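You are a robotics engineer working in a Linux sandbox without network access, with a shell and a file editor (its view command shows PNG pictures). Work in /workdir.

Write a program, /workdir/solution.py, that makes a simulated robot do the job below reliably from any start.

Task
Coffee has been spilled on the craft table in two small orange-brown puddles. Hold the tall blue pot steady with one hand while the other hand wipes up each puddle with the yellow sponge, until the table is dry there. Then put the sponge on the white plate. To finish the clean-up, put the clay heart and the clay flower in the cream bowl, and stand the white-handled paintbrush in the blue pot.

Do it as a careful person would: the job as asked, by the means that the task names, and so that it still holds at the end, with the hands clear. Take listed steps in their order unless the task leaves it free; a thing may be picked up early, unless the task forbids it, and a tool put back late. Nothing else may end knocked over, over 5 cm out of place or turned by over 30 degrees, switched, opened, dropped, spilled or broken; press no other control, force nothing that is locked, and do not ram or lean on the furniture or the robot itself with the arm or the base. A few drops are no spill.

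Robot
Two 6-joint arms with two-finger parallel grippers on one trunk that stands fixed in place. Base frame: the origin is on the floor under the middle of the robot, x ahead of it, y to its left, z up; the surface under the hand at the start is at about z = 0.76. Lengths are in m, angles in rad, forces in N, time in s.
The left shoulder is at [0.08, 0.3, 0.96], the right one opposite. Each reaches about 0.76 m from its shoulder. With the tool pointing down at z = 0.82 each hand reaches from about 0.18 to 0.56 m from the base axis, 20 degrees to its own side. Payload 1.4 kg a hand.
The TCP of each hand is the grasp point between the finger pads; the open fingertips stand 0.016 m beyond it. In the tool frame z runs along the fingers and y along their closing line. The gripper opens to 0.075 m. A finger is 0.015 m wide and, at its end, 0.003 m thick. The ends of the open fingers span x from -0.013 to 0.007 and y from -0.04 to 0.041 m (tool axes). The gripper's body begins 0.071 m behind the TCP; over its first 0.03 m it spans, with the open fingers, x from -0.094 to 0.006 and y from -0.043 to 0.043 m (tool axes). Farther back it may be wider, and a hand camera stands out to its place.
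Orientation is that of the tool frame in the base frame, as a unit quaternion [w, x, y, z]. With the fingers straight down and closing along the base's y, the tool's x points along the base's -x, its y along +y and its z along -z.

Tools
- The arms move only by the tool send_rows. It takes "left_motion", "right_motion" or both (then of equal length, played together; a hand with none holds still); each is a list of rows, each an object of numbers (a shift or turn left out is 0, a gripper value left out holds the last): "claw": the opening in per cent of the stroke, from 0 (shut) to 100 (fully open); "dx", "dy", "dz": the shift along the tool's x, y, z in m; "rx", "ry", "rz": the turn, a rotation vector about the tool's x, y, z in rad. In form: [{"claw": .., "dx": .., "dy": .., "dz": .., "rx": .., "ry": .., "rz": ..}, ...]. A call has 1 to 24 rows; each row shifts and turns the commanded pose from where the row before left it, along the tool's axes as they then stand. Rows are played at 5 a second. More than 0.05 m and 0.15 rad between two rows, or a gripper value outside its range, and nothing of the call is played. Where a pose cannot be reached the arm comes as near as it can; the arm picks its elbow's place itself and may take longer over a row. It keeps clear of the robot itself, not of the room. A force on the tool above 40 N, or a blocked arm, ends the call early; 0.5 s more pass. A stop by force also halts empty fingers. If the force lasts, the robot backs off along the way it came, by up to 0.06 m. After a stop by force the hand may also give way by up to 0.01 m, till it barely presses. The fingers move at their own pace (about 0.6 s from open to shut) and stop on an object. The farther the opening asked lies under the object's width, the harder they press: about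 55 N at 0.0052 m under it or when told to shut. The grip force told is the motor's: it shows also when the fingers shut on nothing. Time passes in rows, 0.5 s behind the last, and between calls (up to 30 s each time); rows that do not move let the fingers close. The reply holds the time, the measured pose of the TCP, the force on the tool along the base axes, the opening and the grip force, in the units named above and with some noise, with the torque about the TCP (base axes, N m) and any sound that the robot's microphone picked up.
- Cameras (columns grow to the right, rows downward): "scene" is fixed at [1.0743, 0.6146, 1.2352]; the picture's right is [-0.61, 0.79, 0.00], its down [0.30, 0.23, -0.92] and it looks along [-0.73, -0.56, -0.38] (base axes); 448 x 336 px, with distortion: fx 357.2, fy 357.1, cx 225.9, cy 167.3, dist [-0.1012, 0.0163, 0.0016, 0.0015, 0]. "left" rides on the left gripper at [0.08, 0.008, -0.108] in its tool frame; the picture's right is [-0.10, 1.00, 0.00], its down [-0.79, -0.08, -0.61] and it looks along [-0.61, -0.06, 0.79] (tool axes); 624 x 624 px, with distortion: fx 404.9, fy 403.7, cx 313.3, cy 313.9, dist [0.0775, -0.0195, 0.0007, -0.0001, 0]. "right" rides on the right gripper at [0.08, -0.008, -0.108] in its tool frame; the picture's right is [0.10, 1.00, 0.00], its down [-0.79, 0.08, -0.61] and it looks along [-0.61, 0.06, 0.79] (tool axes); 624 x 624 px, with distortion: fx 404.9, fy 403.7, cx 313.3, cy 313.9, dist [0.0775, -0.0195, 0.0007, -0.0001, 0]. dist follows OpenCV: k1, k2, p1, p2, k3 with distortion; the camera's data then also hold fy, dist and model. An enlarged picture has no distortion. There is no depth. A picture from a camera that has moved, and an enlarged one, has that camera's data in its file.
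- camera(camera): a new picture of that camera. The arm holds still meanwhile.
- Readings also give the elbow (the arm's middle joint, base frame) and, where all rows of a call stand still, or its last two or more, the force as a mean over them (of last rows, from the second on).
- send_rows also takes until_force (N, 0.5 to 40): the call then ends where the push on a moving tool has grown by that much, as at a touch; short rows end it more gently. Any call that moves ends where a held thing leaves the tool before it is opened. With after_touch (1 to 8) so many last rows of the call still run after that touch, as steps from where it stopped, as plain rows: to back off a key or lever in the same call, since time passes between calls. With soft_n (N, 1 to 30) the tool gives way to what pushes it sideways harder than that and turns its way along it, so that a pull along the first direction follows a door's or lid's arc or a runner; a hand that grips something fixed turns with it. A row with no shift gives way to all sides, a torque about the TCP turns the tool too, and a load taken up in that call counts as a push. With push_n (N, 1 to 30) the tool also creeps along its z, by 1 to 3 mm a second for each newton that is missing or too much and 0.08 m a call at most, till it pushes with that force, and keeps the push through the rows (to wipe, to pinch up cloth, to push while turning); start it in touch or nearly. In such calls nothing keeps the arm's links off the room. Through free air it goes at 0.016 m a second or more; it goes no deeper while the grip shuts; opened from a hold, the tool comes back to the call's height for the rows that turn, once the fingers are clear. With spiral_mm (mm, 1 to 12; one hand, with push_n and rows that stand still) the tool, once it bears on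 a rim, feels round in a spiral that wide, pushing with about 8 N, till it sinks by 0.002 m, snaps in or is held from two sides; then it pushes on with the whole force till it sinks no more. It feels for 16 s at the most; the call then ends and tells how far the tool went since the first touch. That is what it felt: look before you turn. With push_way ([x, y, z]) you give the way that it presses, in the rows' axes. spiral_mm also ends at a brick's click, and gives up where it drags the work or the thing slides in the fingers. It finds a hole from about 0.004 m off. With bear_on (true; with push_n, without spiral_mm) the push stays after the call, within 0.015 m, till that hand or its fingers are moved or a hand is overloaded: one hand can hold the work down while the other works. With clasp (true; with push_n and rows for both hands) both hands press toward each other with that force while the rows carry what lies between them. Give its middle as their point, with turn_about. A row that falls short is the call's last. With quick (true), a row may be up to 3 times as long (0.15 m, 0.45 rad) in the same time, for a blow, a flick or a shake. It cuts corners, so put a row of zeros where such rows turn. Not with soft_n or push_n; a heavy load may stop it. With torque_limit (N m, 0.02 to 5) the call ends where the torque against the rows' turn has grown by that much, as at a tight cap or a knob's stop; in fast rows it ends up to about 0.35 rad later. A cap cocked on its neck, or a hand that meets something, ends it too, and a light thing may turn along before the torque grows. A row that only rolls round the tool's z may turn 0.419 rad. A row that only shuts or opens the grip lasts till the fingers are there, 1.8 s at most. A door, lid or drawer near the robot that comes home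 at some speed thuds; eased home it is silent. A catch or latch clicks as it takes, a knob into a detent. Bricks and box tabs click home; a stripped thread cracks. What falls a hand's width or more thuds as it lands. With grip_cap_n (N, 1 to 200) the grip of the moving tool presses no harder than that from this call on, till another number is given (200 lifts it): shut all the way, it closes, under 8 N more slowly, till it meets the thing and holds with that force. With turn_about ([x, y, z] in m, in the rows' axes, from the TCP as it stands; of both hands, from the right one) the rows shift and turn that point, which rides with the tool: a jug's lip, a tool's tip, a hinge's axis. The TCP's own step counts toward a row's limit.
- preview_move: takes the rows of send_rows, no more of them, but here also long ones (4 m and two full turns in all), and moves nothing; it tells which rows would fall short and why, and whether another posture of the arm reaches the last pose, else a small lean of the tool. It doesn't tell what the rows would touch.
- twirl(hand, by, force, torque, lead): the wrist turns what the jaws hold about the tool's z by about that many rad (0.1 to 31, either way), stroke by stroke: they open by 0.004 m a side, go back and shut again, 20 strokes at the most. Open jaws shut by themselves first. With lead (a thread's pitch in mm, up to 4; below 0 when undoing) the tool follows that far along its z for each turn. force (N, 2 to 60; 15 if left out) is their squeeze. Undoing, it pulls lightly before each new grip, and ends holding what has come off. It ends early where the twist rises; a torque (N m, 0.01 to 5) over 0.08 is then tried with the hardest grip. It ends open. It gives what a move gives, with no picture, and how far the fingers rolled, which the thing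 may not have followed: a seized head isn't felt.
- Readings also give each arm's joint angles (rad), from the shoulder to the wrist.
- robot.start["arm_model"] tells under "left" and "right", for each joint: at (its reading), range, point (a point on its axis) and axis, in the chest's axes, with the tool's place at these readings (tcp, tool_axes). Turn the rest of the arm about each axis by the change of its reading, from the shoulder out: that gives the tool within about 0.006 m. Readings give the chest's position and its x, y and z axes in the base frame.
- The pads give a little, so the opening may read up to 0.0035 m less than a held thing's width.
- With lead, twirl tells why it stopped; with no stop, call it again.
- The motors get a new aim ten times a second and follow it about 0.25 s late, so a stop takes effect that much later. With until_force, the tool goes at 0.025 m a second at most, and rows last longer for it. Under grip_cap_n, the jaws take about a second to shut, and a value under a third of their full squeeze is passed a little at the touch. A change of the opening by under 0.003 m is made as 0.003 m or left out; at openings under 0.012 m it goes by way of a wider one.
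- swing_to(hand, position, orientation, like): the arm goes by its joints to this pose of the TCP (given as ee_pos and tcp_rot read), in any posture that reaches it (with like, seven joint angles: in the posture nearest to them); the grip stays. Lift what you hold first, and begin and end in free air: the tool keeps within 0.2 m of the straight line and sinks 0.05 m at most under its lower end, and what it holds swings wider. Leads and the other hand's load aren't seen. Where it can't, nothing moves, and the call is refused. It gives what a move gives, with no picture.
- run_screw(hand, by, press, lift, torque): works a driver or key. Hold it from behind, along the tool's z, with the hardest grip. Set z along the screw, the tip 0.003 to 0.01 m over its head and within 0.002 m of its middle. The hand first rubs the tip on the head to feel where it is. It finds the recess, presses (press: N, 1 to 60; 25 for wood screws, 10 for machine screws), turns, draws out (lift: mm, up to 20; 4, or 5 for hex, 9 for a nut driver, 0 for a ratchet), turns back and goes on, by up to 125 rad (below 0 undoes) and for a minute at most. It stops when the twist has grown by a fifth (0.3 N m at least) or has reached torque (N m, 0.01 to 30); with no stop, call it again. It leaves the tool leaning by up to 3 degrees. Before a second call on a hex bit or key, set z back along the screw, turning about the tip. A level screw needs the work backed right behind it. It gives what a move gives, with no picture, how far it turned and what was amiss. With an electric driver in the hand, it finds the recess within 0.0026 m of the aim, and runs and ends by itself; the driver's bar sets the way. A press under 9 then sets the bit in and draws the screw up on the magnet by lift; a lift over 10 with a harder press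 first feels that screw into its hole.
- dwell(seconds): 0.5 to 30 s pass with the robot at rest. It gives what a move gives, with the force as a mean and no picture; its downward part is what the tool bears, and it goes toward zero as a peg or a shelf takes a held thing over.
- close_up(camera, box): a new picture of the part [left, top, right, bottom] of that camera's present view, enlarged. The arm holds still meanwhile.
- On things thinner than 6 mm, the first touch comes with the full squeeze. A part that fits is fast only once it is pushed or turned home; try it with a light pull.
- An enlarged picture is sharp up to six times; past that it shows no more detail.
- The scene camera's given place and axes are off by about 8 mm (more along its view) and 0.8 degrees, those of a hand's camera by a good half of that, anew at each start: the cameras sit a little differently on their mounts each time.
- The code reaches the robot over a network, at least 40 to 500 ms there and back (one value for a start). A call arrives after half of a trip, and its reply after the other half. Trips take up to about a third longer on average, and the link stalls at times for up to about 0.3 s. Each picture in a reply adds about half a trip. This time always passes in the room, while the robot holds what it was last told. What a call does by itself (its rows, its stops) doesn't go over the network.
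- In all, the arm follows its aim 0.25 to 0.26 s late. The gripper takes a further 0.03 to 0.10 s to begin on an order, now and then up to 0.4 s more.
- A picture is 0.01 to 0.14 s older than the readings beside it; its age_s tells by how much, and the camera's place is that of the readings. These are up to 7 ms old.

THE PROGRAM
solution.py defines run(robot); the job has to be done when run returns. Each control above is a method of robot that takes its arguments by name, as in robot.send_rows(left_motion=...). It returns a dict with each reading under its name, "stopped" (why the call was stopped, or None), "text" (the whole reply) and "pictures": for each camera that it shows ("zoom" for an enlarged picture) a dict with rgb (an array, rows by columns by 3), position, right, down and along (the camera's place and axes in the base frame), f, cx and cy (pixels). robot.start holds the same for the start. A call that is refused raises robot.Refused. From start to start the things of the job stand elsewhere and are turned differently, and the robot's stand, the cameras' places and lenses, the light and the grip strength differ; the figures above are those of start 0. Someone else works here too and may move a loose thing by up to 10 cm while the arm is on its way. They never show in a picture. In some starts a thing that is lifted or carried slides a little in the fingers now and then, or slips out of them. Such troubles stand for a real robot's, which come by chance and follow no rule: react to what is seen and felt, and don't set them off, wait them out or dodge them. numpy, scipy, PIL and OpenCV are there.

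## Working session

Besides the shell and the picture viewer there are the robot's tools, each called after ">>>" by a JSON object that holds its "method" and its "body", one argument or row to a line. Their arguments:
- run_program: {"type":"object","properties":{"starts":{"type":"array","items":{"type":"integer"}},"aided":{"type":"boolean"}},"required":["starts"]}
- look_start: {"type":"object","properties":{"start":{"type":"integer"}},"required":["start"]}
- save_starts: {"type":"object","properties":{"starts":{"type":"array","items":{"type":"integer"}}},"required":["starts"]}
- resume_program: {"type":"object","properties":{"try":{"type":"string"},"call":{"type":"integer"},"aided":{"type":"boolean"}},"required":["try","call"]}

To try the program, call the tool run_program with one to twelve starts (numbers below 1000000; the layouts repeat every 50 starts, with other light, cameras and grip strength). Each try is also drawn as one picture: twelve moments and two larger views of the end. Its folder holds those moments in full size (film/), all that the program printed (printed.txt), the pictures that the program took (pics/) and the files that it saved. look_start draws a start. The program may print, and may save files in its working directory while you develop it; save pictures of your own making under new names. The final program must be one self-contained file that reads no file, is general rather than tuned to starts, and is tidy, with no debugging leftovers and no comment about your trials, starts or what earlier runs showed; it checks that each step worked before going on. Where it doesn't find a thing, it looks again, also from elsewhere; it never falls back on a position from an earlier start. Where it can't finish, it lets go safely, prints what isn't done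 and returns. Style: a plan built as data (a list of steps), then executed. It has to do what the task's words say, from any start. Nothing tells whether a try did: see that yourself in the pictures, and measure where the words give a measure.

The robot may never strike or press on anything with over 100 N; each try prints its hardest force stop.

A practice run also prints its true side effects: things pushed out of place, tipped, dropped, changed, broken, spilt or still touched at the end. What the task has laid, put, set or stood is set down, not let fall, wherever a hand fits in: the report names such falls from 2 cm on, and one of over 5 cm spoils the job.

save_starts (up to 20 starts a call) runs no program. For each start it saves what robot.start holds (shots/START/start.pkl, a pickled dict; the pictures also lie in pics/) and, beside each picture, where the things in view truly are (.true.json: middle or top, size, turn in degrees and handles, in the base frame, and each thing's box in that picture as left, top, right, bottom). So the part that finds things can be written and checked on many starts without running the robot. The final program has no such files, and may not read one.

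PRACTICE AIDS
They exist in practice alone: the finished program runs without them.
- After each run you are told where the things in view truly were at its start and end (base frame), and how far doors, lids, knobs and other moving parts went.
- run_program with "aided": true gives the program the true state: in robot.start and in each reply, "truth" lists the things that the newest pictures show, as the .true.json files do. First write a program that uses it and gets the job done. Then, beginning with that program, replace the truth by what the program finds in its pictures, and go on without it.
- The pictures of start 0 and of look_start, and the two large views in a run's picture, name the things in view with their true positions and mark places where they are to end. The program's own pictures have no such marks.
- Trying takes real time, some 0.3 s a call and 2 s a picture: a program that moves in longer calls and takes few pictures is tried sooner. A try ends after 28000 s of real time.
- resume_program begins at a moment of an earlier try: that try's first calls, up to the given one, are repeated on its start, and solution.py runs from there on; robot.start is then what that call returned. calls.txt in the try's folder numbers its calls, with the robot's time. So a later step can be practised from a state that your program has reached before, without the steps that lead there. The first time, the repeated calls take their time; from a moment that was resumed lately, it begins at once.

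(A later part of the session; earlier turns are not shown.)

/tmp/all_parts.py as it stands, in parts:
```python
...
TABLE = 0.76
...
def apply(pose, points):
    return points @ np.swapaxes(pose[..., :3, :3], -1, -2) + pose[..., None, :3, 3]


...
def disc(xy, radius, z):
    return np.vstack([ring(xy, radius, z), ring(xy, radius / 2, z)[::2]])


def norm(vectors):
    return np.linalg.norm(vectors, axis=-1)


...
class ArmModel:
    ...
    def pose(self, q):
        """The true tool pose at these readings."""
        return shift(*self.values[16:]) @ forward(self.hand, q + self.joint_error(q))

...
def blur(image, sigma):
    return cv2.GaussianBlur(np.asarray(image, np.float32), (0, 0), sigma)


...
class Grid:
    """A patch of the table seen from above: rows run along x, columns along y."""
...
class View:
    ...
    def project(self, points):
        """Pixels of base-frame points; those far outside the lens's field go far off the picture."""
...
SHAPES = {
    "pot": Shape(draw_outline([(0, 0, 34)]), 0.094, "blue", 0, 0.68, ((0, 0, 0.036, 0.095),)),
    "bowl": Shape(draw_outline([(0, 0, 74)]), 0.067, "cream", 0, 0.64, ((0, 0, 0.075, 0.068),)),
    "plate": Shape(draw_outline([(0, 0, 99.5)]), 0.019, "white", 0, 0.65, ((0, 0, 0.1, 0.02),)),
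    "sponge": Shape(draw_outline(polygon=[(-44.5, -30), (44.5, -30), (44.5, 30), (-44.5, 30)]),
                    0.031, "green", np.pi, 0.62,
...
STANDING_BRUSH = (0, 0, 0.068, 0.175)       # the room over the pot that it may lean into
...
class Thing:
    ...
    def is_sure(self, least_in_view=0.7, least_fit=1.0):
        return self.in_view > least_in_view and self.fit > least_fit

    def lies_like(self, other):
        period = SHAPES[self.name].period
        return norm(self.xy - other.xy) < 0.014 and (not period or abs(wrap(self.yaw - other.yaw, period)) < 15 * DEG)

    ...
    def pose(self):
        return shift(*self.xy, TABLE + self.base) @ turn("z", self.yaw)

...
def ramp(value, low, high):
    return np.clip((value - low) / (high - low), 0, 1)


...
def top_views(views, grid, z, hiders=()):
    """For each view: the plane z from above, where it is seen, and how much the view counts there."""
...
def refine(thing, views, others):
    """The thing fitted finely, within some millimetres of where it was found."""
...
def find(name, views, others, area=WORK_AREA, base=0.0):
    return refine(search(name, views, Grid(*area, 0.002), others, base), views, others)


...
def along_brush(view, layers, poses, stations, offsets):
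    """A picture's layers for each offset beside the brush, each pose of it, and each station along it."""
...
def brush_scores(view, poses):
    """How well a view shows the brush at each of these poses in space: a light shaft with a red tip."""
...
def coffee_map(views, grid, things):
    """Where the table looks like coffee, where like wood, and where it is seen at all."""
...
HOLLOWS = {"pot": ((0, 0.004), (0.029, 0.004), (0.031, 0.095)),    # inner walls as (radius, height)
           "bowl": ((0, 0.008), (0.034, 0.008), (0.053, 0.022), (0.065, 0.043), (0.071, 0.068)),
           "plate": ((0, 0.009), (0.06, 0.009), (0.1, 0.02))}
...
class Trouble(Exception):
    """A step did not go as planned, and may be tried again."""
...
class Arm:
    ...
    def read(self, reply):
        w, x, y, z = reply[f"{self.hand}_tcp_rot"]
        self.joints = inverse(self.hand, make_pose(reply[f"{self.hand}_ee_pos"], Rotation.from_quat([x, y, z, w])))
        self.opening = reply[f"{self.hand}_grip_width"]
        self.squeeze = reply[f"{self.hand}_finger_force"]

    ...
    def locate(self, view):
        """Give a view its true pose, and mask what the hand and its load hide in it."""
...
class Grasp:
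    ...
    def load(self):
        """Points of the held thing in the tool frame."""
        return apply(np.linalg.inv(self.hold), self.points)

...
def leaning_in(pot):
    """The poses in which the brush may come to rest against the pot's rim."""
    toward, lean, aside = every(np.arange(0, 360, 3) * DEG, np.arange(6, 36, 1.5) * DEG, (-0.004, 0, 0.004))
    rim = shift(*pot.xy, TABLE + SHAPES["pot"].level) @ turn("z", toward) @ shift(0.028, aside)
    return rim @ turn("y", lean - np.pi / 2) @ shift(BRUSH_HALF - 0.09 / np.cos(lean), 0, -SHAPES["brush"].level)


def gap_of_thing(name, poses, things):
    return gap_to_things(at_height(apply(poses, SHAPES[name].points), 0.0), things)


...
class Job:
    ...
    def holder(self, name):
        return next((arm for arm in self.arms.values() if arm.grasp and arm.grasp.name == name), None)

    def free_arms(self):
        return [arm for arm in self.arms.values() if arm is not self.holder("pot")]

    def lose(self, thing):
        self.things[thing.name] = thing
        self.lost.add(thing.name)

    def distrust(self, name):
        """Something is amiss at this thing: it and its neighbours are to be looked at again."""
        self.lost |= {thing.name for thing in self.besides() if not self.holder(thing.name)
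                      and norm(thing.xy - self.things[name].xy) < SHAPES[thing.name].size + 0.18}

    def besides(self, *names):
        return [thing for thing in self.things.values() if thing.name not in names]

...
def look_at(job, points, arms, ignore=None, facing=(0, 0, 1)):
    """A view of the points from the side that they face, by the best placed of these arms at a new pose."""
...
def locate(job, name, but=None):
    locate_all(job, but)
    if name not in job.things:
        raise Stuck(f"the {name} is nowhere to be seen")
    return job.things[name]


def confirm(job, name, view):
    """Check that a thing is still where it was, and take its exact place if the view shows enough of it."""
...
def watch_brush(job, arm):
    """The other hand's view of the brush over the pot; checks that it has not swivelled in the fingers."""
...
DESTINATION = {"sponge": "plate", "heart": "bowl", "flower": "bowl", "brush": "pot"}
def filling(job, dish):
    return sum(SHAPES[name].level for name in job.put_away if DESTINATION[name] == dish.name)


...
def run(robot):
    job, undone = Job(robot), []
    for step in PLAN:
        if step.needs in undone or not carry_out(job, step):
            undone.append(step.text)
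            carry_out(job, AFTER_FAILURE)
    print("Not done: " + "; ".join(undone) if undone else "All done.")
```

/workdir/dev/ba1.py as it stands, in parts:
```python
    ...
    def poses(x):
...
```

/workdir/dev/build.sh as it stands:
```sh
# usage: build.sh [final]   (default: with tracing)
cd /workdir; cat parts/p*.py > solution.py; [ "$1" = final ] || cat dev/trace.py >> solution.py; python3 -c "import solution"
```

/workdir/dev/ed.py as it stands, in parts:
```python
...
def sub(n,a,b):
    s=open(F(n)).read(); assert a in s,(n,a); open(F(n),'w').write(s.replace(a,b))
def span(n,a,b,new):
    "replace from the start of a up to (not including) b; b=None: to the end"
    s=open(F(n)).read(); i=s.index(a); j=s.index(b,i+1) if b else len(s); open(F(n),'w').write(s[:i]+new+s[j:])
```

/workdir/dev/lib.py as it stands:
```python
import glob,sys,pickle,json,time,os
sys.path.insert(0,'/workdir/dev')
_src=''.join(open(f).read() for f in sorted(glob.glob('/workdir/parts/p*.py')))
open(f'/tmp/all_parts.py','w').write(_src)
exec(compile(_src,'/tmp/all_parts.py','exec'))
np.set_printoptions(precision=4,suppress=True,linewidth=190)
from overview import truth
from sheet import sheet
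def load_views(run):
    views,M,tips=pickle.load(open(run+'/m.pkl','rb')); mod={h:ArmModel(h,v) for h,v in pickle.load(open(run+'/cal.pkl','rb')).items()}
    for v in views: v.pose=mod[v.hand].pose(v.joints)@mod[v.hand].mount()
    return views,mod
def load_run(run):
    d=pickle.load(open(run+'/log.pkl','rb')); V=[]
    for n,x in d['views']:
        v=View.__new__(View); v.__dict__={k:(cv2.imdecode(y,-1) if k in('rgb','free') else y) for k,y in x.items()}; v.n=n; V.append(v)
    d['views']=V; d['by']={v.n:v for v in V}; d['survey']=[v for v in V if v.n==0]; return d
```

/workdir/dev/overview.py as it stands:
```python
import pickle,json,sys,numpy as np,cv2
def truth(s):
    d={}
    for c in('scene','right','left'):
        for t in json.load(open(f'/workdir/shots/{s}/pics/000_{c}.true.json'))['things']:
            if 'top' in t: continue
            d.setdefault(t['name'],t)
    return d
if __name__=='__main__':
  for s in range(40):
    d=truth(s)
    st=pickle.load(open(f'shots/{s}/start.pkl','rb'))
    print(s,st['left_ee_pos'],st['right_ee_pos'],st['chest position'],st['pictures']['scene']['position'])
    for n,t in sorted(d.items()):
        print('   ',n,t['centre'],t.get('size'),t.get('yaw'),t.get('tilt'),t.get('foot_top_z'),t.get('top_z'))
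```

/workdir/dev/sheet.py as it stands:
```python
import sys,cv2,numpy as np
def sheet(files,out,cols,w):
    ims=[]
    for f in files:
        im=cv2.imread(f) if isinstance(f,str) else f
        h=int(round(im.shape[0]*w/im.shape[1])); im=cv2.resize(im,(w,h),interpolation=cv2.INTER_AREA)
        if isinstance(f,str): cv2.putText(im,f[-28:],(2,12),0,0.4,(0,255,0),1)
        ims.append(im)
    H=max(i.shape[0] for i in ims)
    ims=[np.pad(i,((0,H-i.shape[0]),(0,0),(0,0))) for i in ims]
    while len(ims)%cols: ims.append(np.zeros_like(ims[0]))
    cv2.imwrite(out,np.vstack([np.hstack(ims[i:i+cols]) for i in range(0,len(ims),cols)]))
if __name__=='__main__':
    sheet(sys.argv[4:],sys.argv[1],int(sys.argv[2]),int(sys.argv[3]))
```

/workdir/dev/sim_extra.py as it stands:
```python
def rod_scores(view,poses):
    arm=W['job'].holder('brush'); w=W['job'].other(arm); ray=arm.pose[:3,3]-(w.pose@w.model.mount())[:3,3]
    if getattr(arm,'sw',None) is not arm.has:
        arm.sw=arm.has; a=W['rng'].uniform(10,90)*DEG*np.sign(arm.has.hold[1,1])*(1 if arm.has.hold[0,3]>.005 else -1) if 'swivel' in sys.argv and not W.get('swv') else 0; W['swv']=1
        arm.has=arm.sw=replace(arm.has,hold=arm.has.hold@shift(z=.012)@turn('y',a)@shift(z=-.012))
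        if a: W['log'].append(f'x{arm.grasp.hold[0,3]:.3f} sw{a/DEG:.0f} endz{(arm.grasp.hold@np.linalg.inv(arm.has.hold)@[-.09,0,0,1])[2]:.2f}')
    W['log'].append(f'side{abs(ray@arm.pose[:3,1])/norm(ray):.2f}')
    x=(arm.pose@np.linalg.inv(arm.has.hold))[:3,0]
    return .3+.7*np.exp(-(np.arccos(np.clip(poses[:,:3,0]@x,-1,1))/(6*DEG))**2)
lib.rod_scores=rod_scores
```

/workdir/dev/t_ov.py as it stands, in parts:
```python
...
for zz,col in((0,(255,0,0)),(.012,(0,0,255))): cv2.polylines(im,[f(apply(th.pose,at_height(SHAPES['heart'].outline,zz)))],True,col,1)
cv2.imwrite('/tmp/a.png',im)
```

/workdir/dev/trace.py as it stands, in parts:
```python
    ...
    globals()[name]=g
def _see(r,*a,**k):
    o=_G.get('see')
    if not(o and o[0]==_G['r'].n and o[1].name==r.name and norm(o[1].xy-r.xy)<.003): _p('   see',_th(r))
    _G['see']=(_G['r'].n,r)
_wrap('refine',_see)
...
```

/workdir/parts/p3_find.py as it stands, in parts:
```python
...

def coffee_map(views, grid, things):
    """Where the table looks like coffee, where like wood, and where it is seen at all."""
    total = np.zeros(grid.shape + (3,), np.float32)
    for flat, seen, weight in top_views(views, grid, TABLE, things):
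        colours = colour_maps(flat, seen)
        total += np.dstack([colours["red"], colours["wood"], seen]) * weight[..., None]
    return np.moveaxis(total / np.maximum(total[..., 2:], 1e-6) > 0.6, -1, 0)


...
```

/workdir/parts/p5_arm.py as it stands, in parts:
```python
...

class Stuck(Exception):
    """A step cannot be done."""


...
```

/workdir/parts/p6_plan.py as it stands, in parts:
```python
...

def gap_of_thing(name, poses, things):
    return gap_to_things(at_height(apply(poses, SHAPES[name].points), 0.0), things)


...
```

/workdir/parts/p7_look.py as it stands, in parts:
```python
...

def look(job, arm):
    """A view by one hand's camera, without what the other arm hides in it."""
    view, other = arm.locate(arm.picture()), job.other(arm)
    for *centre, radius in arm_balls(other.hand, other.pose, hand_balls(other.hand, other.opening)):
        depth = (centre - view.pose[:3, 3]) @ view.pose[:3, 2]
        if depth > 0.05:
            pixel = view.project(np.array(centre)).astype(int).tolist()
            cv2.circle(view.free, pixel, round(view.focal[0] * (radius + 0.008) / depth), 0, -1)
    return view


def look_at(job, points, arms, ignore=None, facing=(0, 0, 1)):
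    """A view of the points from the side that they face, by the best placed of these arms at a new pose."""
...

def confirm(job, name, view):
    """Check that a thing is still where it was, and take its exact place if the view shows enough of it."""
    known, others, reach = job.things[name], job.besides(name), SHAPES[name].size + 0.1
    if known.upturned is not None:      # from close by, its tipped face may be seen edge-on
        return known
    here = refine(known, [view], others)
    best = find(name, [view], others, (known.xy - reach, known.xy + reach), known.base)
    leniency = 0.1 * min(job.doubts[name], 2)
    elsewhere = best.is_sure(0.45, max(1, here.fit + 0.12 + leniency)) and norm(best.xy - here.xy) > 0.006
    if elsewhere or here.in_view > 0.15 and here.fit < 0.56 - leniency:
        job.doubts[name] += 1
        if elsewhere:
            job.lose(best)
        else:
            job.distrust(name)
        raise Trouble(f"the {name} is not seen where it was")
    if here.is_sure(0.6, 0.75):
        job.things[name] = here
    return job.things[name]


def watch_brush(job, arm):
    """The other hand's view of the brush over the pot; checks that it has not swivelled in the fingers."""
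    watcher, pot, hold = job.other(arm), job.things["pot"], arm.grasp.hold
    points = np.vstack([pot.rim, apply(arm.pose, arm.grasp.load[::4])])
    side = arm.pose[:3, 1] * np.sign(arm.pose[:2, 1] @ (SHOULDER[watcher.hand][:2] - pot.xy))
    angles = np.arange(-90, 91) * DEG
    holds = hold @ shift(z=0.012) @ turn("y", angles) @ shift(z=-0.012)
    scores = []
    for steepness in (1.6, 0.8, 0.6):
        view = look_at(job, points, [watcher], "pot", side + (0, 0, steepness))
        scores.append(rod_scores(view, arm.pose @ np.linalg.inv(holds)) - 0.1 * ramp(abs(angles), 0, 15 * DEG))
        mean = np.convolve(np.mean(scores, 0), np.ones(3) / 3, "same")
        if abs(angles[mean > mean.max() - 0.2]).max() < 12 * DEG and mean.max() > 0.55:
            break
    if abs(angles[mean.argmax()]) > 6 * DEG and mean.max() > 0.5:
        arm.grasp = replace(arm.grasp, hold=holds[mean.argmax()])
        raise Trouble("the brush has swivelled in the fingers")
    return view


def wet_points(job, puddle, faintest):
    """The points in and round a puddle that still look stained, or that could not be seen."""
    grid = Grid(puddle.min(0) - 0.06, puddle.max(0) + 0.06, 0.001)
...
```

```bash
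cd /workdir && cat > /tmp/q.py <<'E'
import pickle,numpy as np
R=pickle.load(open('/tmp/track.pkl','rb'))
for k in('pot','bowl'):
    r=[x for x in R if x[2]==k]
    print(k,len(r),'in view>.15',sum(x[3]>.15 for x in r),'>.45',sum(x[3]>.45 for x in r))
    for lo,hi in((.15,.3),(.3,.45),(.45,.7),(.7,1.1)):
        f=[x[4] for x in r if lo<x[3]<=hi]; print('  ',lo,hi,len(f),np.percentile(f,[0,1,5,50]).round(2))
    print('   offs',np.percentile([x[8] for x in r if x[3]>.6 and x[4]>.75],[50,90,99,100]).round(4))
    for x in r:
        els=x[5]>.45 and x[6]>max(1,x[4]+.12) and x[7]>.006
        if els or x[3]>.15 and x[4]<.56: print('   ',x[:2],'ELSE' if els else '',np.round(x[3:],3))
E
python /tmp/q.py
```

```text
pot 1580 in view>.15 459 >.45 389
   0.15 0.3 49 [0.39 0.6  0.99 1.49]
   0.3 0.45 21 [0.92 1.   1.3  1.51]
   0.45 0.7 39 [1.17 1.17 1.24 1.55]
   0.7 1.1 350 [1.08 1.16 1.26 1.5 ]
   offs [0.0036 0.0077 0.0111 0.0116]
    ('027_start167', 126)  [0.168 0.386 0.935 0.27  0.077 0.014]
    ('028_start165', 175) ELSE [1.    1.078 1.    1.279 0.007 0.011]
bowl 1580 in view>.15 529 >.45 382
   0.15 0.3 79 [0.66 0.89 1.09 1.33]
   0.3 0.45 68 [0.97 0.98 1.06 1.37]
   0.45 0.7 223 [0.82 0.9  1.02 1.34]
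   0.7 1.1 159 [1.05 1.08 1.17 1.44]
   offs [0.0035 0.0066 0.0104 0.0111]
    ('027_start180', 107) ELSE [0.    0.    0.458 1.058 0.191 0.015]
    ('028_start159', 48) ELSE [0.    0.    0.52  1.14  0.213 0.015]
    ('028_start160', 100) ELSE [0.    0.    0.613 1.018 0.198 0.015]
    ('028_start166', 46) ELSE [0.079 0.14  0.656 1.211 0.144 0.014]
    ('029_start175', 46) ELSE [ 0.01  -0.064  0.468  1.35   0.171  0.011]
    ('029_start181', 154) ELSE [ 0.015 -0.068  0.491  1.13   0.18   0.011]
    ('029_start183', 63) ELSE [0.    0.    0.499 1.01  0.203 0.015]
    ('029_start183', 101) ELSE [0.057 0.347 0.559 1.205 0.156 0.008]
    ('032_start189', 46) ELSE [0.    0.    0.488 1.22  0.172 0.015]
    ('032_start204', 134) ELSE [0.    0.    0.647 1.028 0.226 0.015]
    ('032_start204', 145) ELSE [0.    0.    0.642 1.013 0.225 0.015]
    ('032_start216', 46) ELSE [ 0.002 -0.032  0.593  1.137  0.173  0.015]
    ('032_start216', 64) ELSE [0.    0.    0.5   1.143 0.216 0.015]
    ('032_start228', 209) ELSE [0.    0.    0.711 1.018 0.183 0.015]
    ('032_start238', 49) ELSE [0.    0.    0.545 1.155 0.194 0.015]
```

```bash
cd /workdir && for f in runs/02[1-9]*/trace.txt runs/03*/trace.txt; do echo -n "$(grep 'brush score' $f | awk '{print $NF}' | tr '\n' '/') "; done; echo; cat > dev/t_bs.py <<'E'
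import sys; sys.path.insert(0,'dev')
from lib import *
from multiprocessing import Pool
def one(run):
    d=load_run(run); out=[]; cur={}; T={}
    for n,(name,kw,rep) in enumerate(d['log'],1):
        for t in rep.get('truth') or []:
            if isinstance(t,dict) and 'centre' in t: cur[t['name']]=np.array(t['centre'])
        T[n]=dict(cur)
    for v in d['views']:
        t=T[v.n or 28]; p=t['brush pot']; b=t['flat paintbrush']
        if b[2]>.8: continue
        pot=Thing('pot',p[:2],0.); px=v.project(disc(p[:2],.07,TABLE+.16)).astype(np.float32)
        if (cv2.remap(v.free,px[None],None,0)>0).mean()<.6: continue
        out.append((brush_scores(v,leaning_in(pot)).max(),run[5:],v.n))
    return out
if __name__=='__main__':
    runs=[r for r in sorted(glob.glob('runs/0*')) if r[5:8] in('027','028','029','032') and os.path.exists(r+'/log.pkl')]
    with Pool(2) as p: R=sum(p.map(one,runs),[])
    print(len(R),np.percentile([r[0] for r in R],[50,90,97,99])); print(sorted(R)[-8:])
E
export OMP_NUM_THREADS=1 OPENBLAS_NUM_THREADS=1; timeout 550 python dev/t_bs.py
```

```text
0.84/ 0.85/ 0.82/ 0.6/ 0.57/ 0.66/ 0.61/ 0.75/ 1.0/ 0.76/ 0.61/ 0.86/   0.85/ 0.84/ 0.75/ 0.75/ 0.74/ 0.73/ 0.48/0.52/0.47/0.5/0.88/ 0.72/ 0.76/ 0.82/ 0.59/ 0.89/ 0.8/ 0.79/ 0.89/ 0.77/ 0.61/ 0.9/ 0.77/ 0.92/ 0.89/ 0.68/ 0.51/0.6/ 0.6/  0.74/ 0.95/ 0.75/ 0.98/ 0.9/ 0.54/0.6/ 0.7/ 0.7/ 0.73/ 0.7/ 0.7/  0.64/ 0.53/0.77/ 0.8/ 0.73/ 0.63/ 0.85/ 0.6/ 0.86/ 0.6/ 0.83/ 0.95/ 0.82/ 0.81/ 
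233 [0.2879 0.4758 0.6083 0.637 ]
[(np.float32(0.6081594), '032_start213', 218), (np.float32(0.6117579), '032_start222', 0), (np.float32(0.61950606), '029_start172', 0), (np.float32(0.62663186), '029_start172', 44), (np.float32(0.62667364), '032_start213', 0), (np.float32(0.6418989), '029_start172', 0), (np.float32(0.6435205), '028_start163', 0), (np.float32(0.7184011), '029_start172', 0)]
```

```bash
cd /workdir && cat > dev/t_bs2.py <<'E'
import sys; sys.path.insert(0,'dev')
from lib import *
from multiprocessing import Pool
def one(run):
    d=load_run(run); out=[]; cur={}; T={}
    for n,(name,kw,rep) in enumerate(d['log'],1):
        for t in rep.get('truth') or []:
            if isinstance(t,dict) and 'centre' in t: cur[t['name']]=np.array(t['centre'])
        T[n]=dict(cur)
    if not cur: return []
    S=[int(l[1:l.index(']')]) for l in open(run+'/trace.txt') if 'brush score' in l]
    for v in d['views']:
        t=T[v.n or 28]; p=t['brush pot']; b=t['flat paintbrush']
        inn=v.n in S and b[2]>.84
        if not inn and b[2]>.8: continue
        pot=refine(Thing('pot',p[:2],0.),[v],[])
        if pot.in_view<.9: continue
        g=Grid(pot.xy-.04,pot.xy+.0399,.001)
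        flat,seen,_=next(top_views([v],g,TABLE+.094))
        out.append((inn,run[5:],v.n,flat,seen))
    return out
if __name__=='__main__':
    runs=[r for r in sorted(glob.glob('runs/0*')) if r[5:8]>='021' and os.path.exists(r+'/log.pkl')]
    with Pool(2) as p: R=sum(p.map(one,runs),[])
    pickle.dump(R,open('/tmp/bs2.pkl','wb'))
    P=[r for r in R if r[0]]; Q=[r for r in R if not r[0]]; print(len(P),len(Q))
    ims=[cv2.resize(r[3].astype(np.uint8)[...,::-1],(120,120)) for r in P[:75]+Q[::len(Q)//60][:60]]; ims+=[ims[0]*0]*(-len(ims)%15)
    cv2.imwrite('/tmp/a.png',np.vstack([np.hstack(ims[k:k+15]) for k in range(0,len(ims),15)]))
E
export OMP_NUM_THREADS=1 OPENBLAS_NUM_THREADS=1; timeout 550 python dev/t_bs2.py
```

```text
66 328
```

View /tmp/a.png

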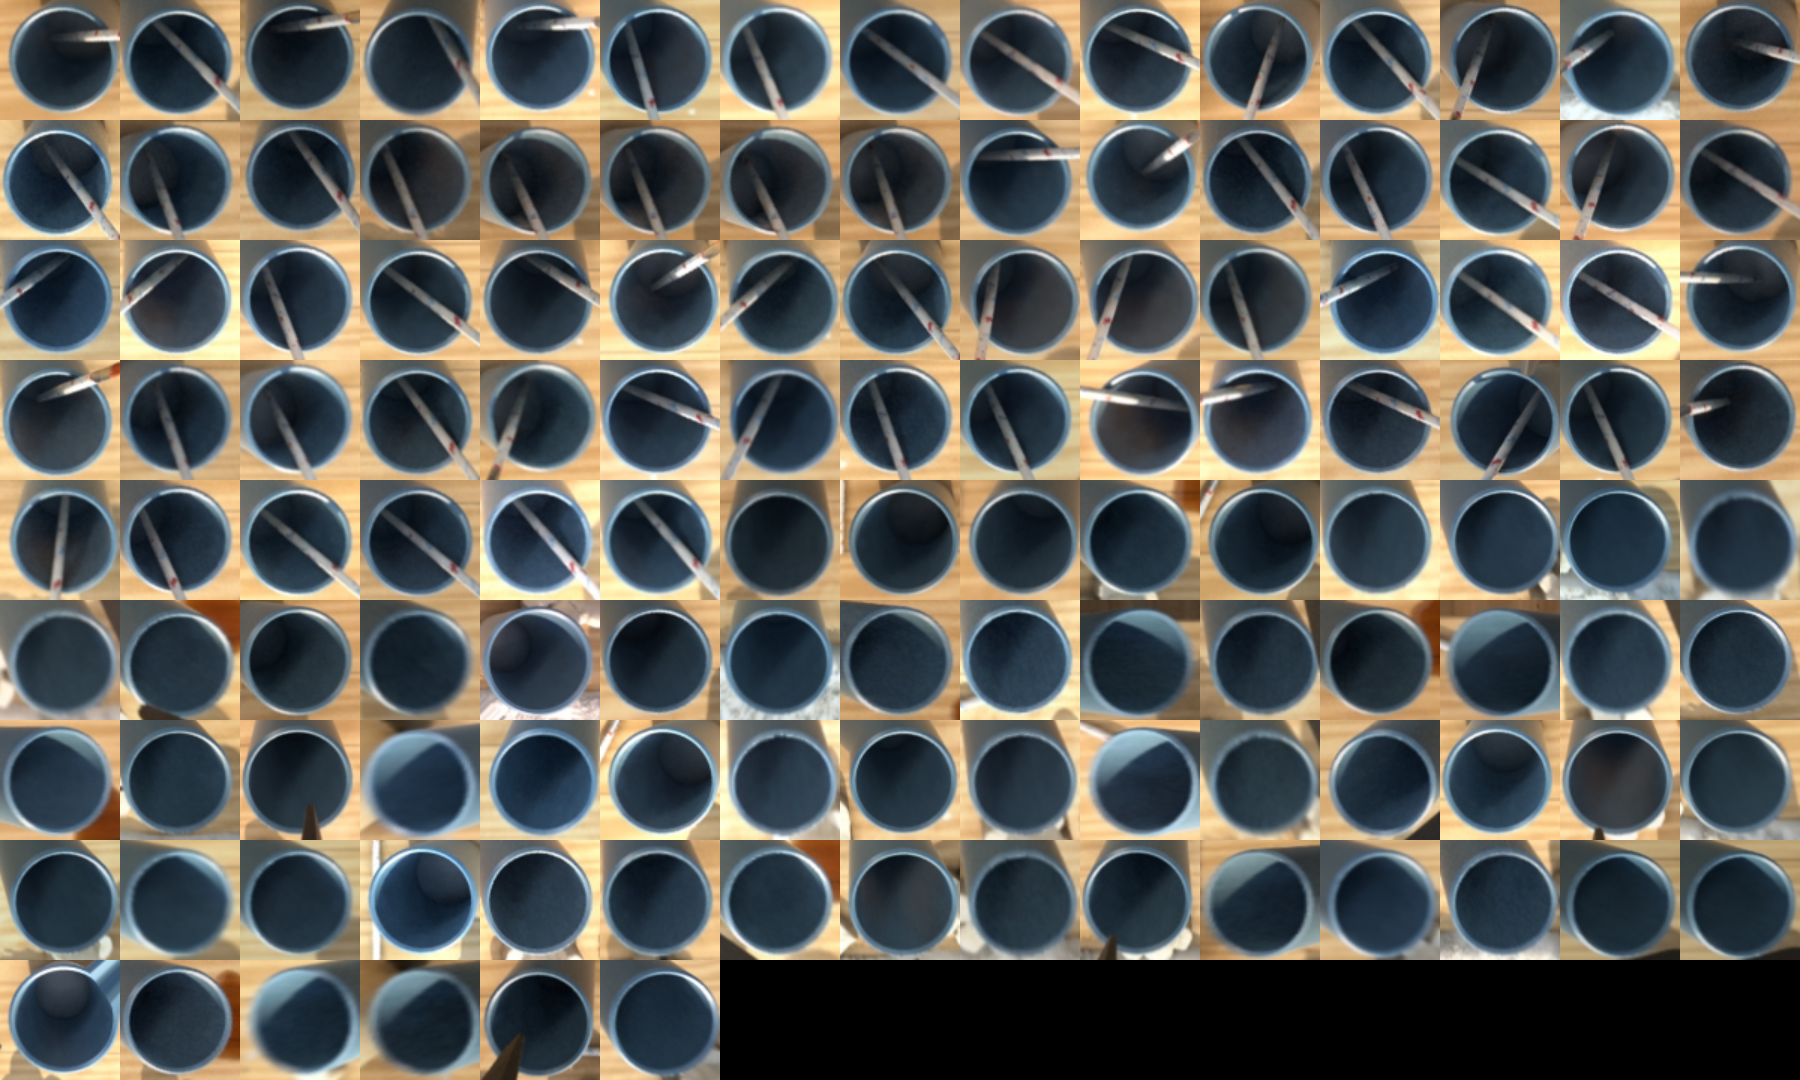

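```bash
cd /workdir && cat > /tmp/q.py <<'E'
import sys; sys.path.insert(0,'dev')
from lib import *
R=pickle.load(open('/tmp/bs2.pkl','rb'))
g=Grid((-.04,-.04),(.0399,.0399),.001); inner=norm(g.xy)<.026
for th in(20,30,40):
    o=[]
    for inn,run,n,flat,seen in R:
        red=flat[...,0]; s=cv2.morphologyEx(red,cv2.MORPH_TOPHAT,np.ones((13,13),np.uint8))
        o.append((inn,((s>th)&inner&seen).sum(),run,n))
    print(th,sorted(x[1:] for x in o if x[0])[:5],sorted(x[1:] for x in o if not x[0])[-5:])
E
python /tmp/q.py; grep -n "along_brush\|leaning_in\|brush_scores" parts/*.py dev/sim.py dev/trace.py; cat dev/ed.py; cat dev/sim.py
```

```text
20 [(np.int64(99), '021_start113', 189), (np.int64(105), '032_start204', 233), (np.int64(116), '021_start101', 270), (np.int64(123), '027_start177', 181), (np.int64(130), '021_start105', 197)] [(np.int64(27), '028_start154', 0), (np.int64(28), '029_start168', 0), (np.int64(33), '028_start160', 141), (np.int64(35), '032_start204', 0), (np.int64(46), '027_start162', 0)]
30 [(np.int64(76), '021_start113', 189), (np.int64(84), '021_start101', 270), (np.int64(87), '021_start105', 197), (np.int64(87), '032_start204', 233), (np.int64(101), '027_start177', 181)] [(np.int64(10), '028_start160', 141), (np.int64(11), '028_start161', 0), (np.int64(12), '028_start154', 0), (np.int64(18), '027_start162', 0), (np.int64(19), '032_start204', 0)]
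40 [(np.int64(62), '021_start101', 270), (np.int64(64), '021_start113', 189), (np.int64(71), '021_start105', 197), (np.int64(73), '032_start204', 233), (np.int64(84), '027_start177', 181)] [(np.int64(4), '027_start162', 0), (np.int64(5), '028_start154', 0), (np.int64(6), '028_start161', 0), (np.int64(8), '028_start160', 141), (np.int64(9), '032_start204', 0)]
parts/p3_find.py:245:def along_brush(view, layers, poses, stations, offsets):
parts/p3_find.py:254:def brush_scores(view, poses):
parts/p3_find.py:261:        left, middle, right = along_brush(view, layers, poses, stations, (-0.007, 0, 0.007))
parts/p3_find.py:272:    strips = along_brush(view, layers, poses, np.linspace(-0.087, 0.087, 96), np.linspace(-0.017, 0.017, 35))
parts/p6_plan.py:151:def leaning_in(pot):
parts/p8_steps.py:194:            if brush_scores(view, leaning_in(place)).max() > 0.55:
dev/trace.py:50:_wrap('brush_scores',lambda r,*a:_p('   brush score',r.max().round(2)))
import glob
def F(n): return glob.glob(f'/workdir/parts/p{n}_*.py')[0]
def sub(n,a,b):
    s=open(F(n)).read(); assert a in s,(n,a); open(F(n),'w').write(s.replace(a,b))
def span(n,a,b,new):
    "replace from the start of a up to (not including) b; b=None: to the end"
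    s=open(F(n)).read(); i=s.index(a); j=s.index(b,i+1) if b else len(s); open(F(n),'w').write(s[:i]+new+s[j:])
# kinematic dry run of the whole PLAN with perfect perception: sim.py SEED COUNT [moved] | sim.py one LAYOUT SEED [moved]
import lib
from t_plan import *
import io,contextlib,traceback
CALS=pickle.load(open('dev/cals.pkl','rb'))
W={}
def true_things(job,skip=()): return [t for n,t in W['true'].items() if n not in skip and not(job.holder(n) and n not in('pot','bowl'))]
def drive(s,path):
    path=np.array(path); job=W['job']; W['calls']+=1+len(path)//24
    lim=np.minimum(path-JOINT_LOW+[0,0,.3,0,0,0],JOINT_HIGH-path).min()
    if lim<0: print('!limit',s.hand,round(lim,3),traceback.extract_stack()[-3].name)
    o=job.other(s); B=arm_balls(s.hand,s.model.pose(path),s.balls)
    g=gap_to_balls(B,arm_balls(o.hand,o.pose,o.balls)).min()
    if g<.012: print('!arms',round(g,3),traceback.extract_stack()[-3].name)
    s.joints=s.aim=path[-1]
def grip(s,opening,force=200):
    job=W['job']; W['calls']+=1
    if opening==0 and traceback.extract_stack()[-2].name=='close_on':
        s.opening=W['grasp'].width-(.012 if W['grasp'].name=='sponge' else 0); s.squeeze=10; s.has=W['grasp']
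    else:
        s.opening=opening; s.squeeze=0
        if getattr(s,'has',None):
            g,s.grasp=s.grasp,s.has; W['true'][s.has.name]=noisy(s.held); s.grasp=g; s.has=None
def noisy(t,k=1): return replace(t,xy=t.xy+W['rng'].normal(0,.002*k,2),yaw=t.yaw+W['rng'].normal(0,.015) if SHAPES[t.name].period else 0.)
_co=lib.close_on
def close_on(job,arm,g):
    W['grasp']=g; W['log'].append(f'{g.name[:2]}{arm.hand[0].upper()}{np.degrees(np.arcsin(-g.hold[2,0])):.0f}'); _co(job,arm,g)
def someone(job,name):
    if W['moved']!=name: return
    W['moved']=None; rng=W['rng']
    near=[n for n,t in W['true'].items() if n in job.things and not job.holder(n) and norm(t.xy-W['true'][name].xy)<.2]
    name=name if rng.random()<.6 else rng.choice(near); t=W['true'][name]
    for k in range(100):
        d=heading(rng.uniform(0,7))*rng.uniform(.05,.1); P=shift(*np.outer(d,np.linspace(.3,1,5)))@t.pose; pts=apply(P[-1],SHAPES[name].points)
        UNDER={'brush':.025,'heart':.022,'flower':.018}
        def allowed(o): return UNDER.get(name,0) if o.name=='bowl' else UNDER.get(o.name,0) if name=='bowl' else 0
        if 'under' in sys.argv and k<95 and gap_of_thing(name,P[-1],job.besides(name))>0: continue
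        if min((gap_of_thing(name,P,[o]).min() if name!='bowl' else min(gap_of_thing(o.name,o.pose,[replace(t,xy=p[:2,3])]) for p in P))+allowed(o) for o in job.besides(name))>.003 and pts[:,0].min()>job.bare[0] and pts[:,0].max()<job.bare[1]+.01:
            W['true'][name]=replace(t,xy=t.xy+d); W['log'].append(f'<{name} {t.xy.round(2)}>{(t.xy+d).round(2)}>'); return
def confirm(job,name,view):
    someone(job,name); t=W['true'][name]
    if norm(t.xy-job.things[name].xy)>.02: job.lose(t); raise Trouble('~moved')
    job.things[name]=replace(noisy(t),contents=job.things[name].contents); return job.things[name]
def seek(job,g):
    lib.look_at(job,disc(g.xy,SHAPES[g.name].size+.025,TABLE+SHAPES[g.name].level),job.free_arms(),g.name); return replace(noisy(W['true'][g.name]),contents=g.contents)
def wet_points(job,p,f): lib.look_at(job,at_height(p[::25],TABLE),job.free_arms()); return []
def lies_in_place(job,name,**k):
    place=job.things[DESTINATION[name]]
    if not(name in job.lost and norm(job.things[name].xy-place.xy)<SHAPES[place.name].size+.01): return False
    if name=='brush': place.contents=(STANDING_BRUSH,)
    lib.look_at(job,disc(place.xy,.07,TABLE+.16) if name=='brush' else disc(place.xy,.05,TABLE+.03),job.free_arms(),'pot' if name=='brush' else None); return True
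def survey(job):
    job.things={n:noisy(t,1.5) for n,t in W['true'].items()}; job.homes={n:t.xy for n,t in job.things.items()}
    for a in job.arms.values(): put(a,list(survey_poses(a.hand))[-1])
_push=lib.push
def push(job,arm,t,way): W['log'].append('push'); _push(job,arm,t,way); W['true'][t.name]=noisy(job.things[t.name],2)
def look(job,arm): W['calls']+=1
Arm.drive=drive; Arm.grip=grip
for f in(close_on,confirm,seek,wet_points,lies_in_place,push,look): setattr(lib,f.__name__,f)
if os.path.exists('dev/sim_extra.py'): exec(open('dev/sim_extra.py').read())
def dry(s,seed,moved,verbose=False):
    rng=np.random.default_rng([s,seed]); job=make_job(s); job.robot.Refused=KeyboardInterrupt; job.robot.dwell=lambda **k:None
    cal=CALS[rng.integers(len(CALS))][1]
    for a in job.arms.values(): a.model=ArmModel(a.hand,cal[a.hand]); a.read=lambda r:None
    job.puddles=[p+rng.normal(0,.003,2) for p in job.puddles][::rng.choice([-1,1])]
    W.update(swv=0,job=job,rng=rng,true=dict(job.things),log=[],calls=28,moved=rng.choice(['heart','flower','brush','bowl'] if 'under' in sys.argv else list(SHAPES)) if moved else None)
    buf=io.StringIO(); t0=time.process_time(); undone=[]
    with contextlib.redirect_stdout(sys.stdout if verbose else buf):
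        survey(job)
        for step in PLAN[2:]:
            if step.needs in undone or not carry_out(job,step): undone.append(step.text); carry_out(job,AFTER_FAILURE)
    msgs=Counter(l for l in buf.getvalue().split('\n') if l and '~moved' not in l)
    print(s,seed,'FAIL' if undone else 'ok',W['calls'],f'{time.process_time()-t0:.0f}s',*W['log'],dict(msgs) or '',flush=True); return job
if __name__=='__main__':
    moved='moved' in sys.argv
    if sys.argv[1]=='one': dry(int(sys.argv[2]),int(sys.argv[3]),moved,True)
    else:
        for k in range(int(sys.argv[2])): dry(k%40,int(sys.argv[1])+k//40,moved)
```

```bash
cd /workdir && cat > /tmp/q.py <<'E'
import glob,re,collections
out=collections.defaultdict(list)
for f in sorted(glob.glob('runs/0*/trace.txt')):
    if f[5:8]<'021': continue
    seq=[]
    for l in open(f):
        m=re.match(r'\[(\d+)\]\s+see (pot|bowl|plate).* v([\d.]+)',l)
        if 'STEP' in l or ' held ' in l: seq=[]
        if m and (not seq or seq[-1][0]!=m[1]): seq.append((m[1],m[2],float(m[3])))
        if 'slide miss' in l and len(seq)>=3:
            out[seq[-1][1]].append((max(s[2] for s in seq[-3:]),seq[-1][2],f[5:-10])); seq=[]
for k,v in out.items(): print(k,len(v),sorted(v)[:8],'\n  last',sorted(x[1] for x in v)[:20])
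E
python /tmp/q.py
```

```text
plate 60 [(0.23, 0.14, '021_start101'), (0.24, 0.13, '032_start189'), (0.25, 0.14, '032_start216'), (0.25, 0.17, '029_start179'), (0.26, 0.22, '027_start180'), (0.27, 0.17, '032_start238'), (0.28, 0.12, '027_start162'), (0.28, 0.18, '021_start138')] 
  last [0.12, 0.13, 0.14, 0.14, 0.17, 0.17, 0.17, 0.17, 0.18, 0.18, 0.19, 0.19, 0.2, 0.2, 0.21, 0.21, 0.21, 0.22, 0.22, 0.22]
bowl 122 [(0.25, 0.2, '029_start182'), (0.26, 0.0, '021_start122'), (0.29, 0.01, '028_start165'), (0.31, 0.22, '032_start189'), (0.32, 0.0, '032_start185'), (0.32, 0.06, '021_start134'), (0.32, 0.09, '027_start188'), (0.33, 0.1, '032_start184')] 
  last [0.0, 0.0, 0.0, 0.0, 0.0, 0.01, 0.03, 0.06, 0.09, 0.1, 0.1, 0.11, 0.13, 0.14, 0.17, 0.19, 0.19, 0.2, 0.2, 0.2]
pot 60 [(0.0, 0.0, '027_start153'), (0.0, 0.0, '032_start213'), (0.03, 0.03, '021_start113'), (0.2, 0.2, '028_start163'), (0.82, 0.82, '027_start150'), (0.94, 0.93, '027_start188'), (0.96, 0.95, '028_start151'), (0.97, 0.97, '032_start228')] 
  last [0.0, 0.0, 0.03, 0.2, 0.82, 0.93, 0.95, 0.96, 0.96, 0.97, 0.98, 0.99, 0.99, 1.0, 1.0, 1.0, 1.0, 1.0, 1.0, 1.0]
```

```bash
cd /workdir && cp -r parts /tmp/parts_before_213 && cat > /tmp/e.py <<'E'
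import sys; sys.path.insert(0,'dev')
from ed import *
span(3,'def along_brush(','def coffee_map(','''def handle_in(view, pot):
    """Whether the brush's white handle shows as a streak against the pot's dark inside."""
    grid = Grid(pot.xy - 0.04, pot.xy + 0.04, 0.001)
    for flat, seen, _ in top_views([view], grid, TABLE + SHAPES["pot"].level):
        streaks = cv2.morphologyEx(flat[..., 0], cv2.MORPH_TOPHAT, np.ones((13, 13), np.uint8)) > 35
        return (streaks & seen & (norm(grid.xy - pot.xy) < 0.026)).sum() > 35
    return False


def rod_scores(view, poses):
    """How well a view shows a rod like the brush within 0.01 m of each pose, before any background."""
    red, green, blue = np.moveaxis(np.log(blur(view.rgb, 0.8) + 20), -1, 0)
    layers = np.dstack([0.6 * green, blue - red, red - green, view.free])
    axis = apply(poses, np.outer(np.linspace(-0.087, 0.087, 96), (1, 0, 0)) + (0, 0, SHAPES["brush"].level))
    aside = np.cross(poses[:, None, :3, 0], axis - view.pose[:3, 3])
    aside /= norm(aside)[..., None]
    strips = [cv2.remap(layers, view.project(axis + offset * aside).astype(np.float32), None, cv2.INTER_LINEAR)
              for offset in np.linspace(-0.017, 0.017, 35)]
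    strips = np.reshape(strips, (35, len(poses), 12, 8, 4)).mean(3)
    middle = (strips[5:-7] + strips[7:-5]) / 2
    to_left, to_right = (middle - strips[:-12])[..., :3], (middle - strips[12:])[..., :3]
    contrast = (to_left * to_right).sum(-1) / (np.maximum(norm(to_left), norm(to_right)) + 1e-6)
    seen = middle[..., 3] > 0.7
    return ((ramp(contrast, 0.03, 0.15) * seen).sum(-1) / np.maximum(seen.sum(-1), 7)).max(0)


''')
span(6,'def leaning_in(','def gap_of_thing(','')
sub(5,'''class Stuck(Exception):''','''class Misplaced(Trouble):
    """A thing is not seen where it was."""


class Stuck(Exception):''')
span(7,'def confirm(','def watch_brush(','''def confirm(job, name, view):
    """Check that a thing is still where it was, and take its exact place if the view shows enough of it."""
    if job.things[name].upturned is None:       # from close by, a tipped face may be seen edge-on
        here = sight(job, name, view)
        if here.is_sure(0.6, 0.75):
            job.things[name] = here
    return job.things[name]


''')
sub(7,'''def look(job, arm):
    """A view by one hand's camera, without what the other arm hides in it."""''','''def sight(job, name, view):
    """A thing as a view shows it at its known place; raises if the view shows that it is not there."""
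    known, others, reach = job.things[name], job.besides(name), SHAPES[name].size + 0.1
    here = refine(known, [view], others)
    if name == "bowl" and here.in_view < 0.15:      # its colour is too like the wood's to know it anywhere else
        return here
    best = find(name, [view], others, (known.xy - reach, known.xy + reach), known.base)
    leniency = 0.1 * min(job.doubts[name], 2)
    elsewhere = best.is_sure(0.45, max(1, here.fit + 0.12 + leniency)) and norm(best.xy - here.xy) > 0.006
    if elsewhere or here.in_view > 0.15 and here.fit < 0.56 - leniency:
        job.doubts[name] += 1
        if elsewhere:
            job.lose(replace(best, contents=known.contents))
        else:
            job.distrust(name)
        raise Misplaced(f"the {name} is not seen where it was")
    return here


def look(job, arm):
    """A view by one hand's camera, without what the other arm hides; checks that the tall things are in place."""''')
sub(7,'''(radius + 0.008) / depth), 0, -1)
    return view''','''(radius + 0.008) / depth), 0, -1)
    for thing in job.besides(*job.lost):
        if thing.name in ("pot", "bowl") and not job.holder(thing.name):
            sight(job, thing.name, view)
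    return view''')
sub(7,'''        raise Trouble("the brush has swivelled in the fingers")
    return view''','''        raise Trouble("the brush has swivelled in the fingers")
    for _ in range(3):
        if sight(job, "pot", view).in_view > 0.6:
            break
        view = look_at(job, pot.rim, [watcher], "pot")
    return view''')
span(8,'def lies_in_place(','# -----','''def seen_in(job, guess, place, just_set_down):
    """Whether a new view shows a thing in its dish."""
    if guess.name == "brush":
        place.contents = (STANDING_BRUSH,)
        view = look_at(job, disc(place.xy, 0.05, TABLE + SHAPES["pot"].level), job.free_arms(), "pot")
        pot = sight(job, "pot", view)
        return pot.is_sure(0.6, 0.75) and handle_in(view, pot)
    size, base = SHAPES[place.name].size, HOLLOWS[place.name][0][1] + filling(job, place)
    view = look_at(job, disc(place.xy, 0.05, TABLE + base + 0.02), job.free_arms())
    middle, reach = confirm(job, place.name, view).xy, size + SHAPES[guess.name].size
    thing = find(guess.name, [view], [], (middle - reach, middle + reach), base)
    least_fit = 0.7 if just_set_down or thing.lies_like(guess) else 0.87
    return thing.is_sure(0.7, least_fit) and norm(thing.xy - middle) < 0.55 * size


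def lies_in_place(job, name, just_set_down=False):
    """Whether a thing has left the fingers over its dish, and is seen in it."""
    guess, place = job.things.get(name), job.things.get(DESTINATION[name])
    if name in job.lost and place and norm(guess.xy - place.xy) < SHAPES[place.name].size + 0.01:
        for _ in range(4):
            with suppress(Misplaced):       # the dish may have been moved with the thing in it
                if seen_in(job, guess, locate(job, place.name, but=name), just_set_down):
                    return True
    return False


''')
E
python /tmp/e.py; sed -i "s/^_wrap('brush_scores'.*/_wrap('handle_in',lambda r,*a:_p('   brush score',r))/" dev/trace.py
python - <<'E'
s=open('/workdir/dev/trace.py').read()
s=s.replace("def _see(r,*a,**k):\n","def _see(r,*a,**k):\n    import sys\n    if 'look' in (sys._getframe(3).f_code.co_name,sys._getframe(4).f_code.co_name): return\n")
open('/workdir/dev/trace.py','w').write(s)
E
cat dev/sim_extra.py; sh dev/build.sh
```

```text
def rod_scores(view,poses):
    arm=W['job'].holder('brush'); w=W['job'].other(arm); ray=arm.pose[:3,3]-(w.pose@w.model.mount())[:3,3]
    if getattr(arm,'sw',None) is not arm.has:
        arm.sw=arm.has; a=W['rng'].uniform(10,90)*DEG*np.sign(arm.has.hold[1,1])*(1 if arm.has.hold[0,3]>.005 else -1) if 'swivel' in sys.argv and not W.get('swv') else 0; W['swv']=1
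        arm.has=arm.sw=replace(arm.has,hold=arm.has.hold@shift(z=.012)@turn('y',a)@shift(z=-.012))
        if a: W['log'].append(f'x{arm.grasp.hold[0,3]:.3f} sw{a/DEG:.0f} endz{(arm.grasp.hold@np.linalg.inv(arm.has.hold)@[-.09,0,0,1])[2]:.2f}')
    W['log'].append(f'side{abs(ray@arm.pose[:3,1])/norm(ray):.2f}')
    x=(arm.pose@np.linalg.inv(arm.has.hold))[:3,0]
    return .3+.7*np.exp(-(np.arccos(np.clip(poses[:,:3,0]@x,-1,1))/(6*DEG))**2)
lib.rod_scores=rod_scores
```

```bash
cd /workdir && echo "lib.sight=lambda job,name,view:job.things[name]" >> dev/sim_extra.py && export OMP_NUM_THREADS=1 OPENBLAS_NUM_THREADS=1 && timeout 550 python dev/sim.py 77 3 moved; cat dev/resume_at.py
```

```text
0 77 ok 176 15s spL35 poR10 heR20 <heart [ 0.59 -0.28]>[ 0.53 -0.27]> heR15 flR30 brR25 side0.75 
1 77 ok 178 12s spL40 poR10 heR40 flR25 <flower [ 0.61 -0.14]>[ 0.63 -0.06]> flR35 brR35 side0.39 
2 77 ok 177 10s spL35 <sponge [0.46 0.15]>[0.47 0.08]> spL35 poR15 heR30 flR20 brR-5 side0.96 
# dev: go on from a resumed moment with the calibration and things of the earlier try
def _go(robot, RUN, CALL, names):
    L=_pickle.load(open(f'/workdir/runs/{RUN}/log.pkl','rb'))
    robot.start["pictures"]={h:robot.camera(camera=h)["pictures"][h] for h in SIDE}
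    def prep(job):
        for h,v in L['cal'].items(): job.arms[h].model=ArmModel(h,v)
        T={}
        for n,kw,rep in L['log'][:CALL-1]:
            for t in rep.get('truth') or []:
                if isinstance(t,dict) and 'centre' in t: T[t['name']]=t
        for n,full in _N.items():
            if n in names or n in HOLLOWS:
                job.things[n]=Thing(n,np.array(T[full]['centre'][:2]),0.0); job.lost.add(n)
            else: job.put_away.append(n)
        job.homes={n:t.xy for n,t in job.things.items()}
        job.bare=eval([l for l in open(f'/workdir/runs/{RUN}/trace.txt') if ' puddles [' in l][-1].split('] [')[-1].replace(']','').strip().replace('  ',' ').replace(' ',','))
    PLAN[:]=[Step("look over the table",prep,needs="")]+[Step("put "+n,put_away,(n,)) for n in names[:1]]+[PLAN[-1]]
    _run2(robot)
_run2=run
```

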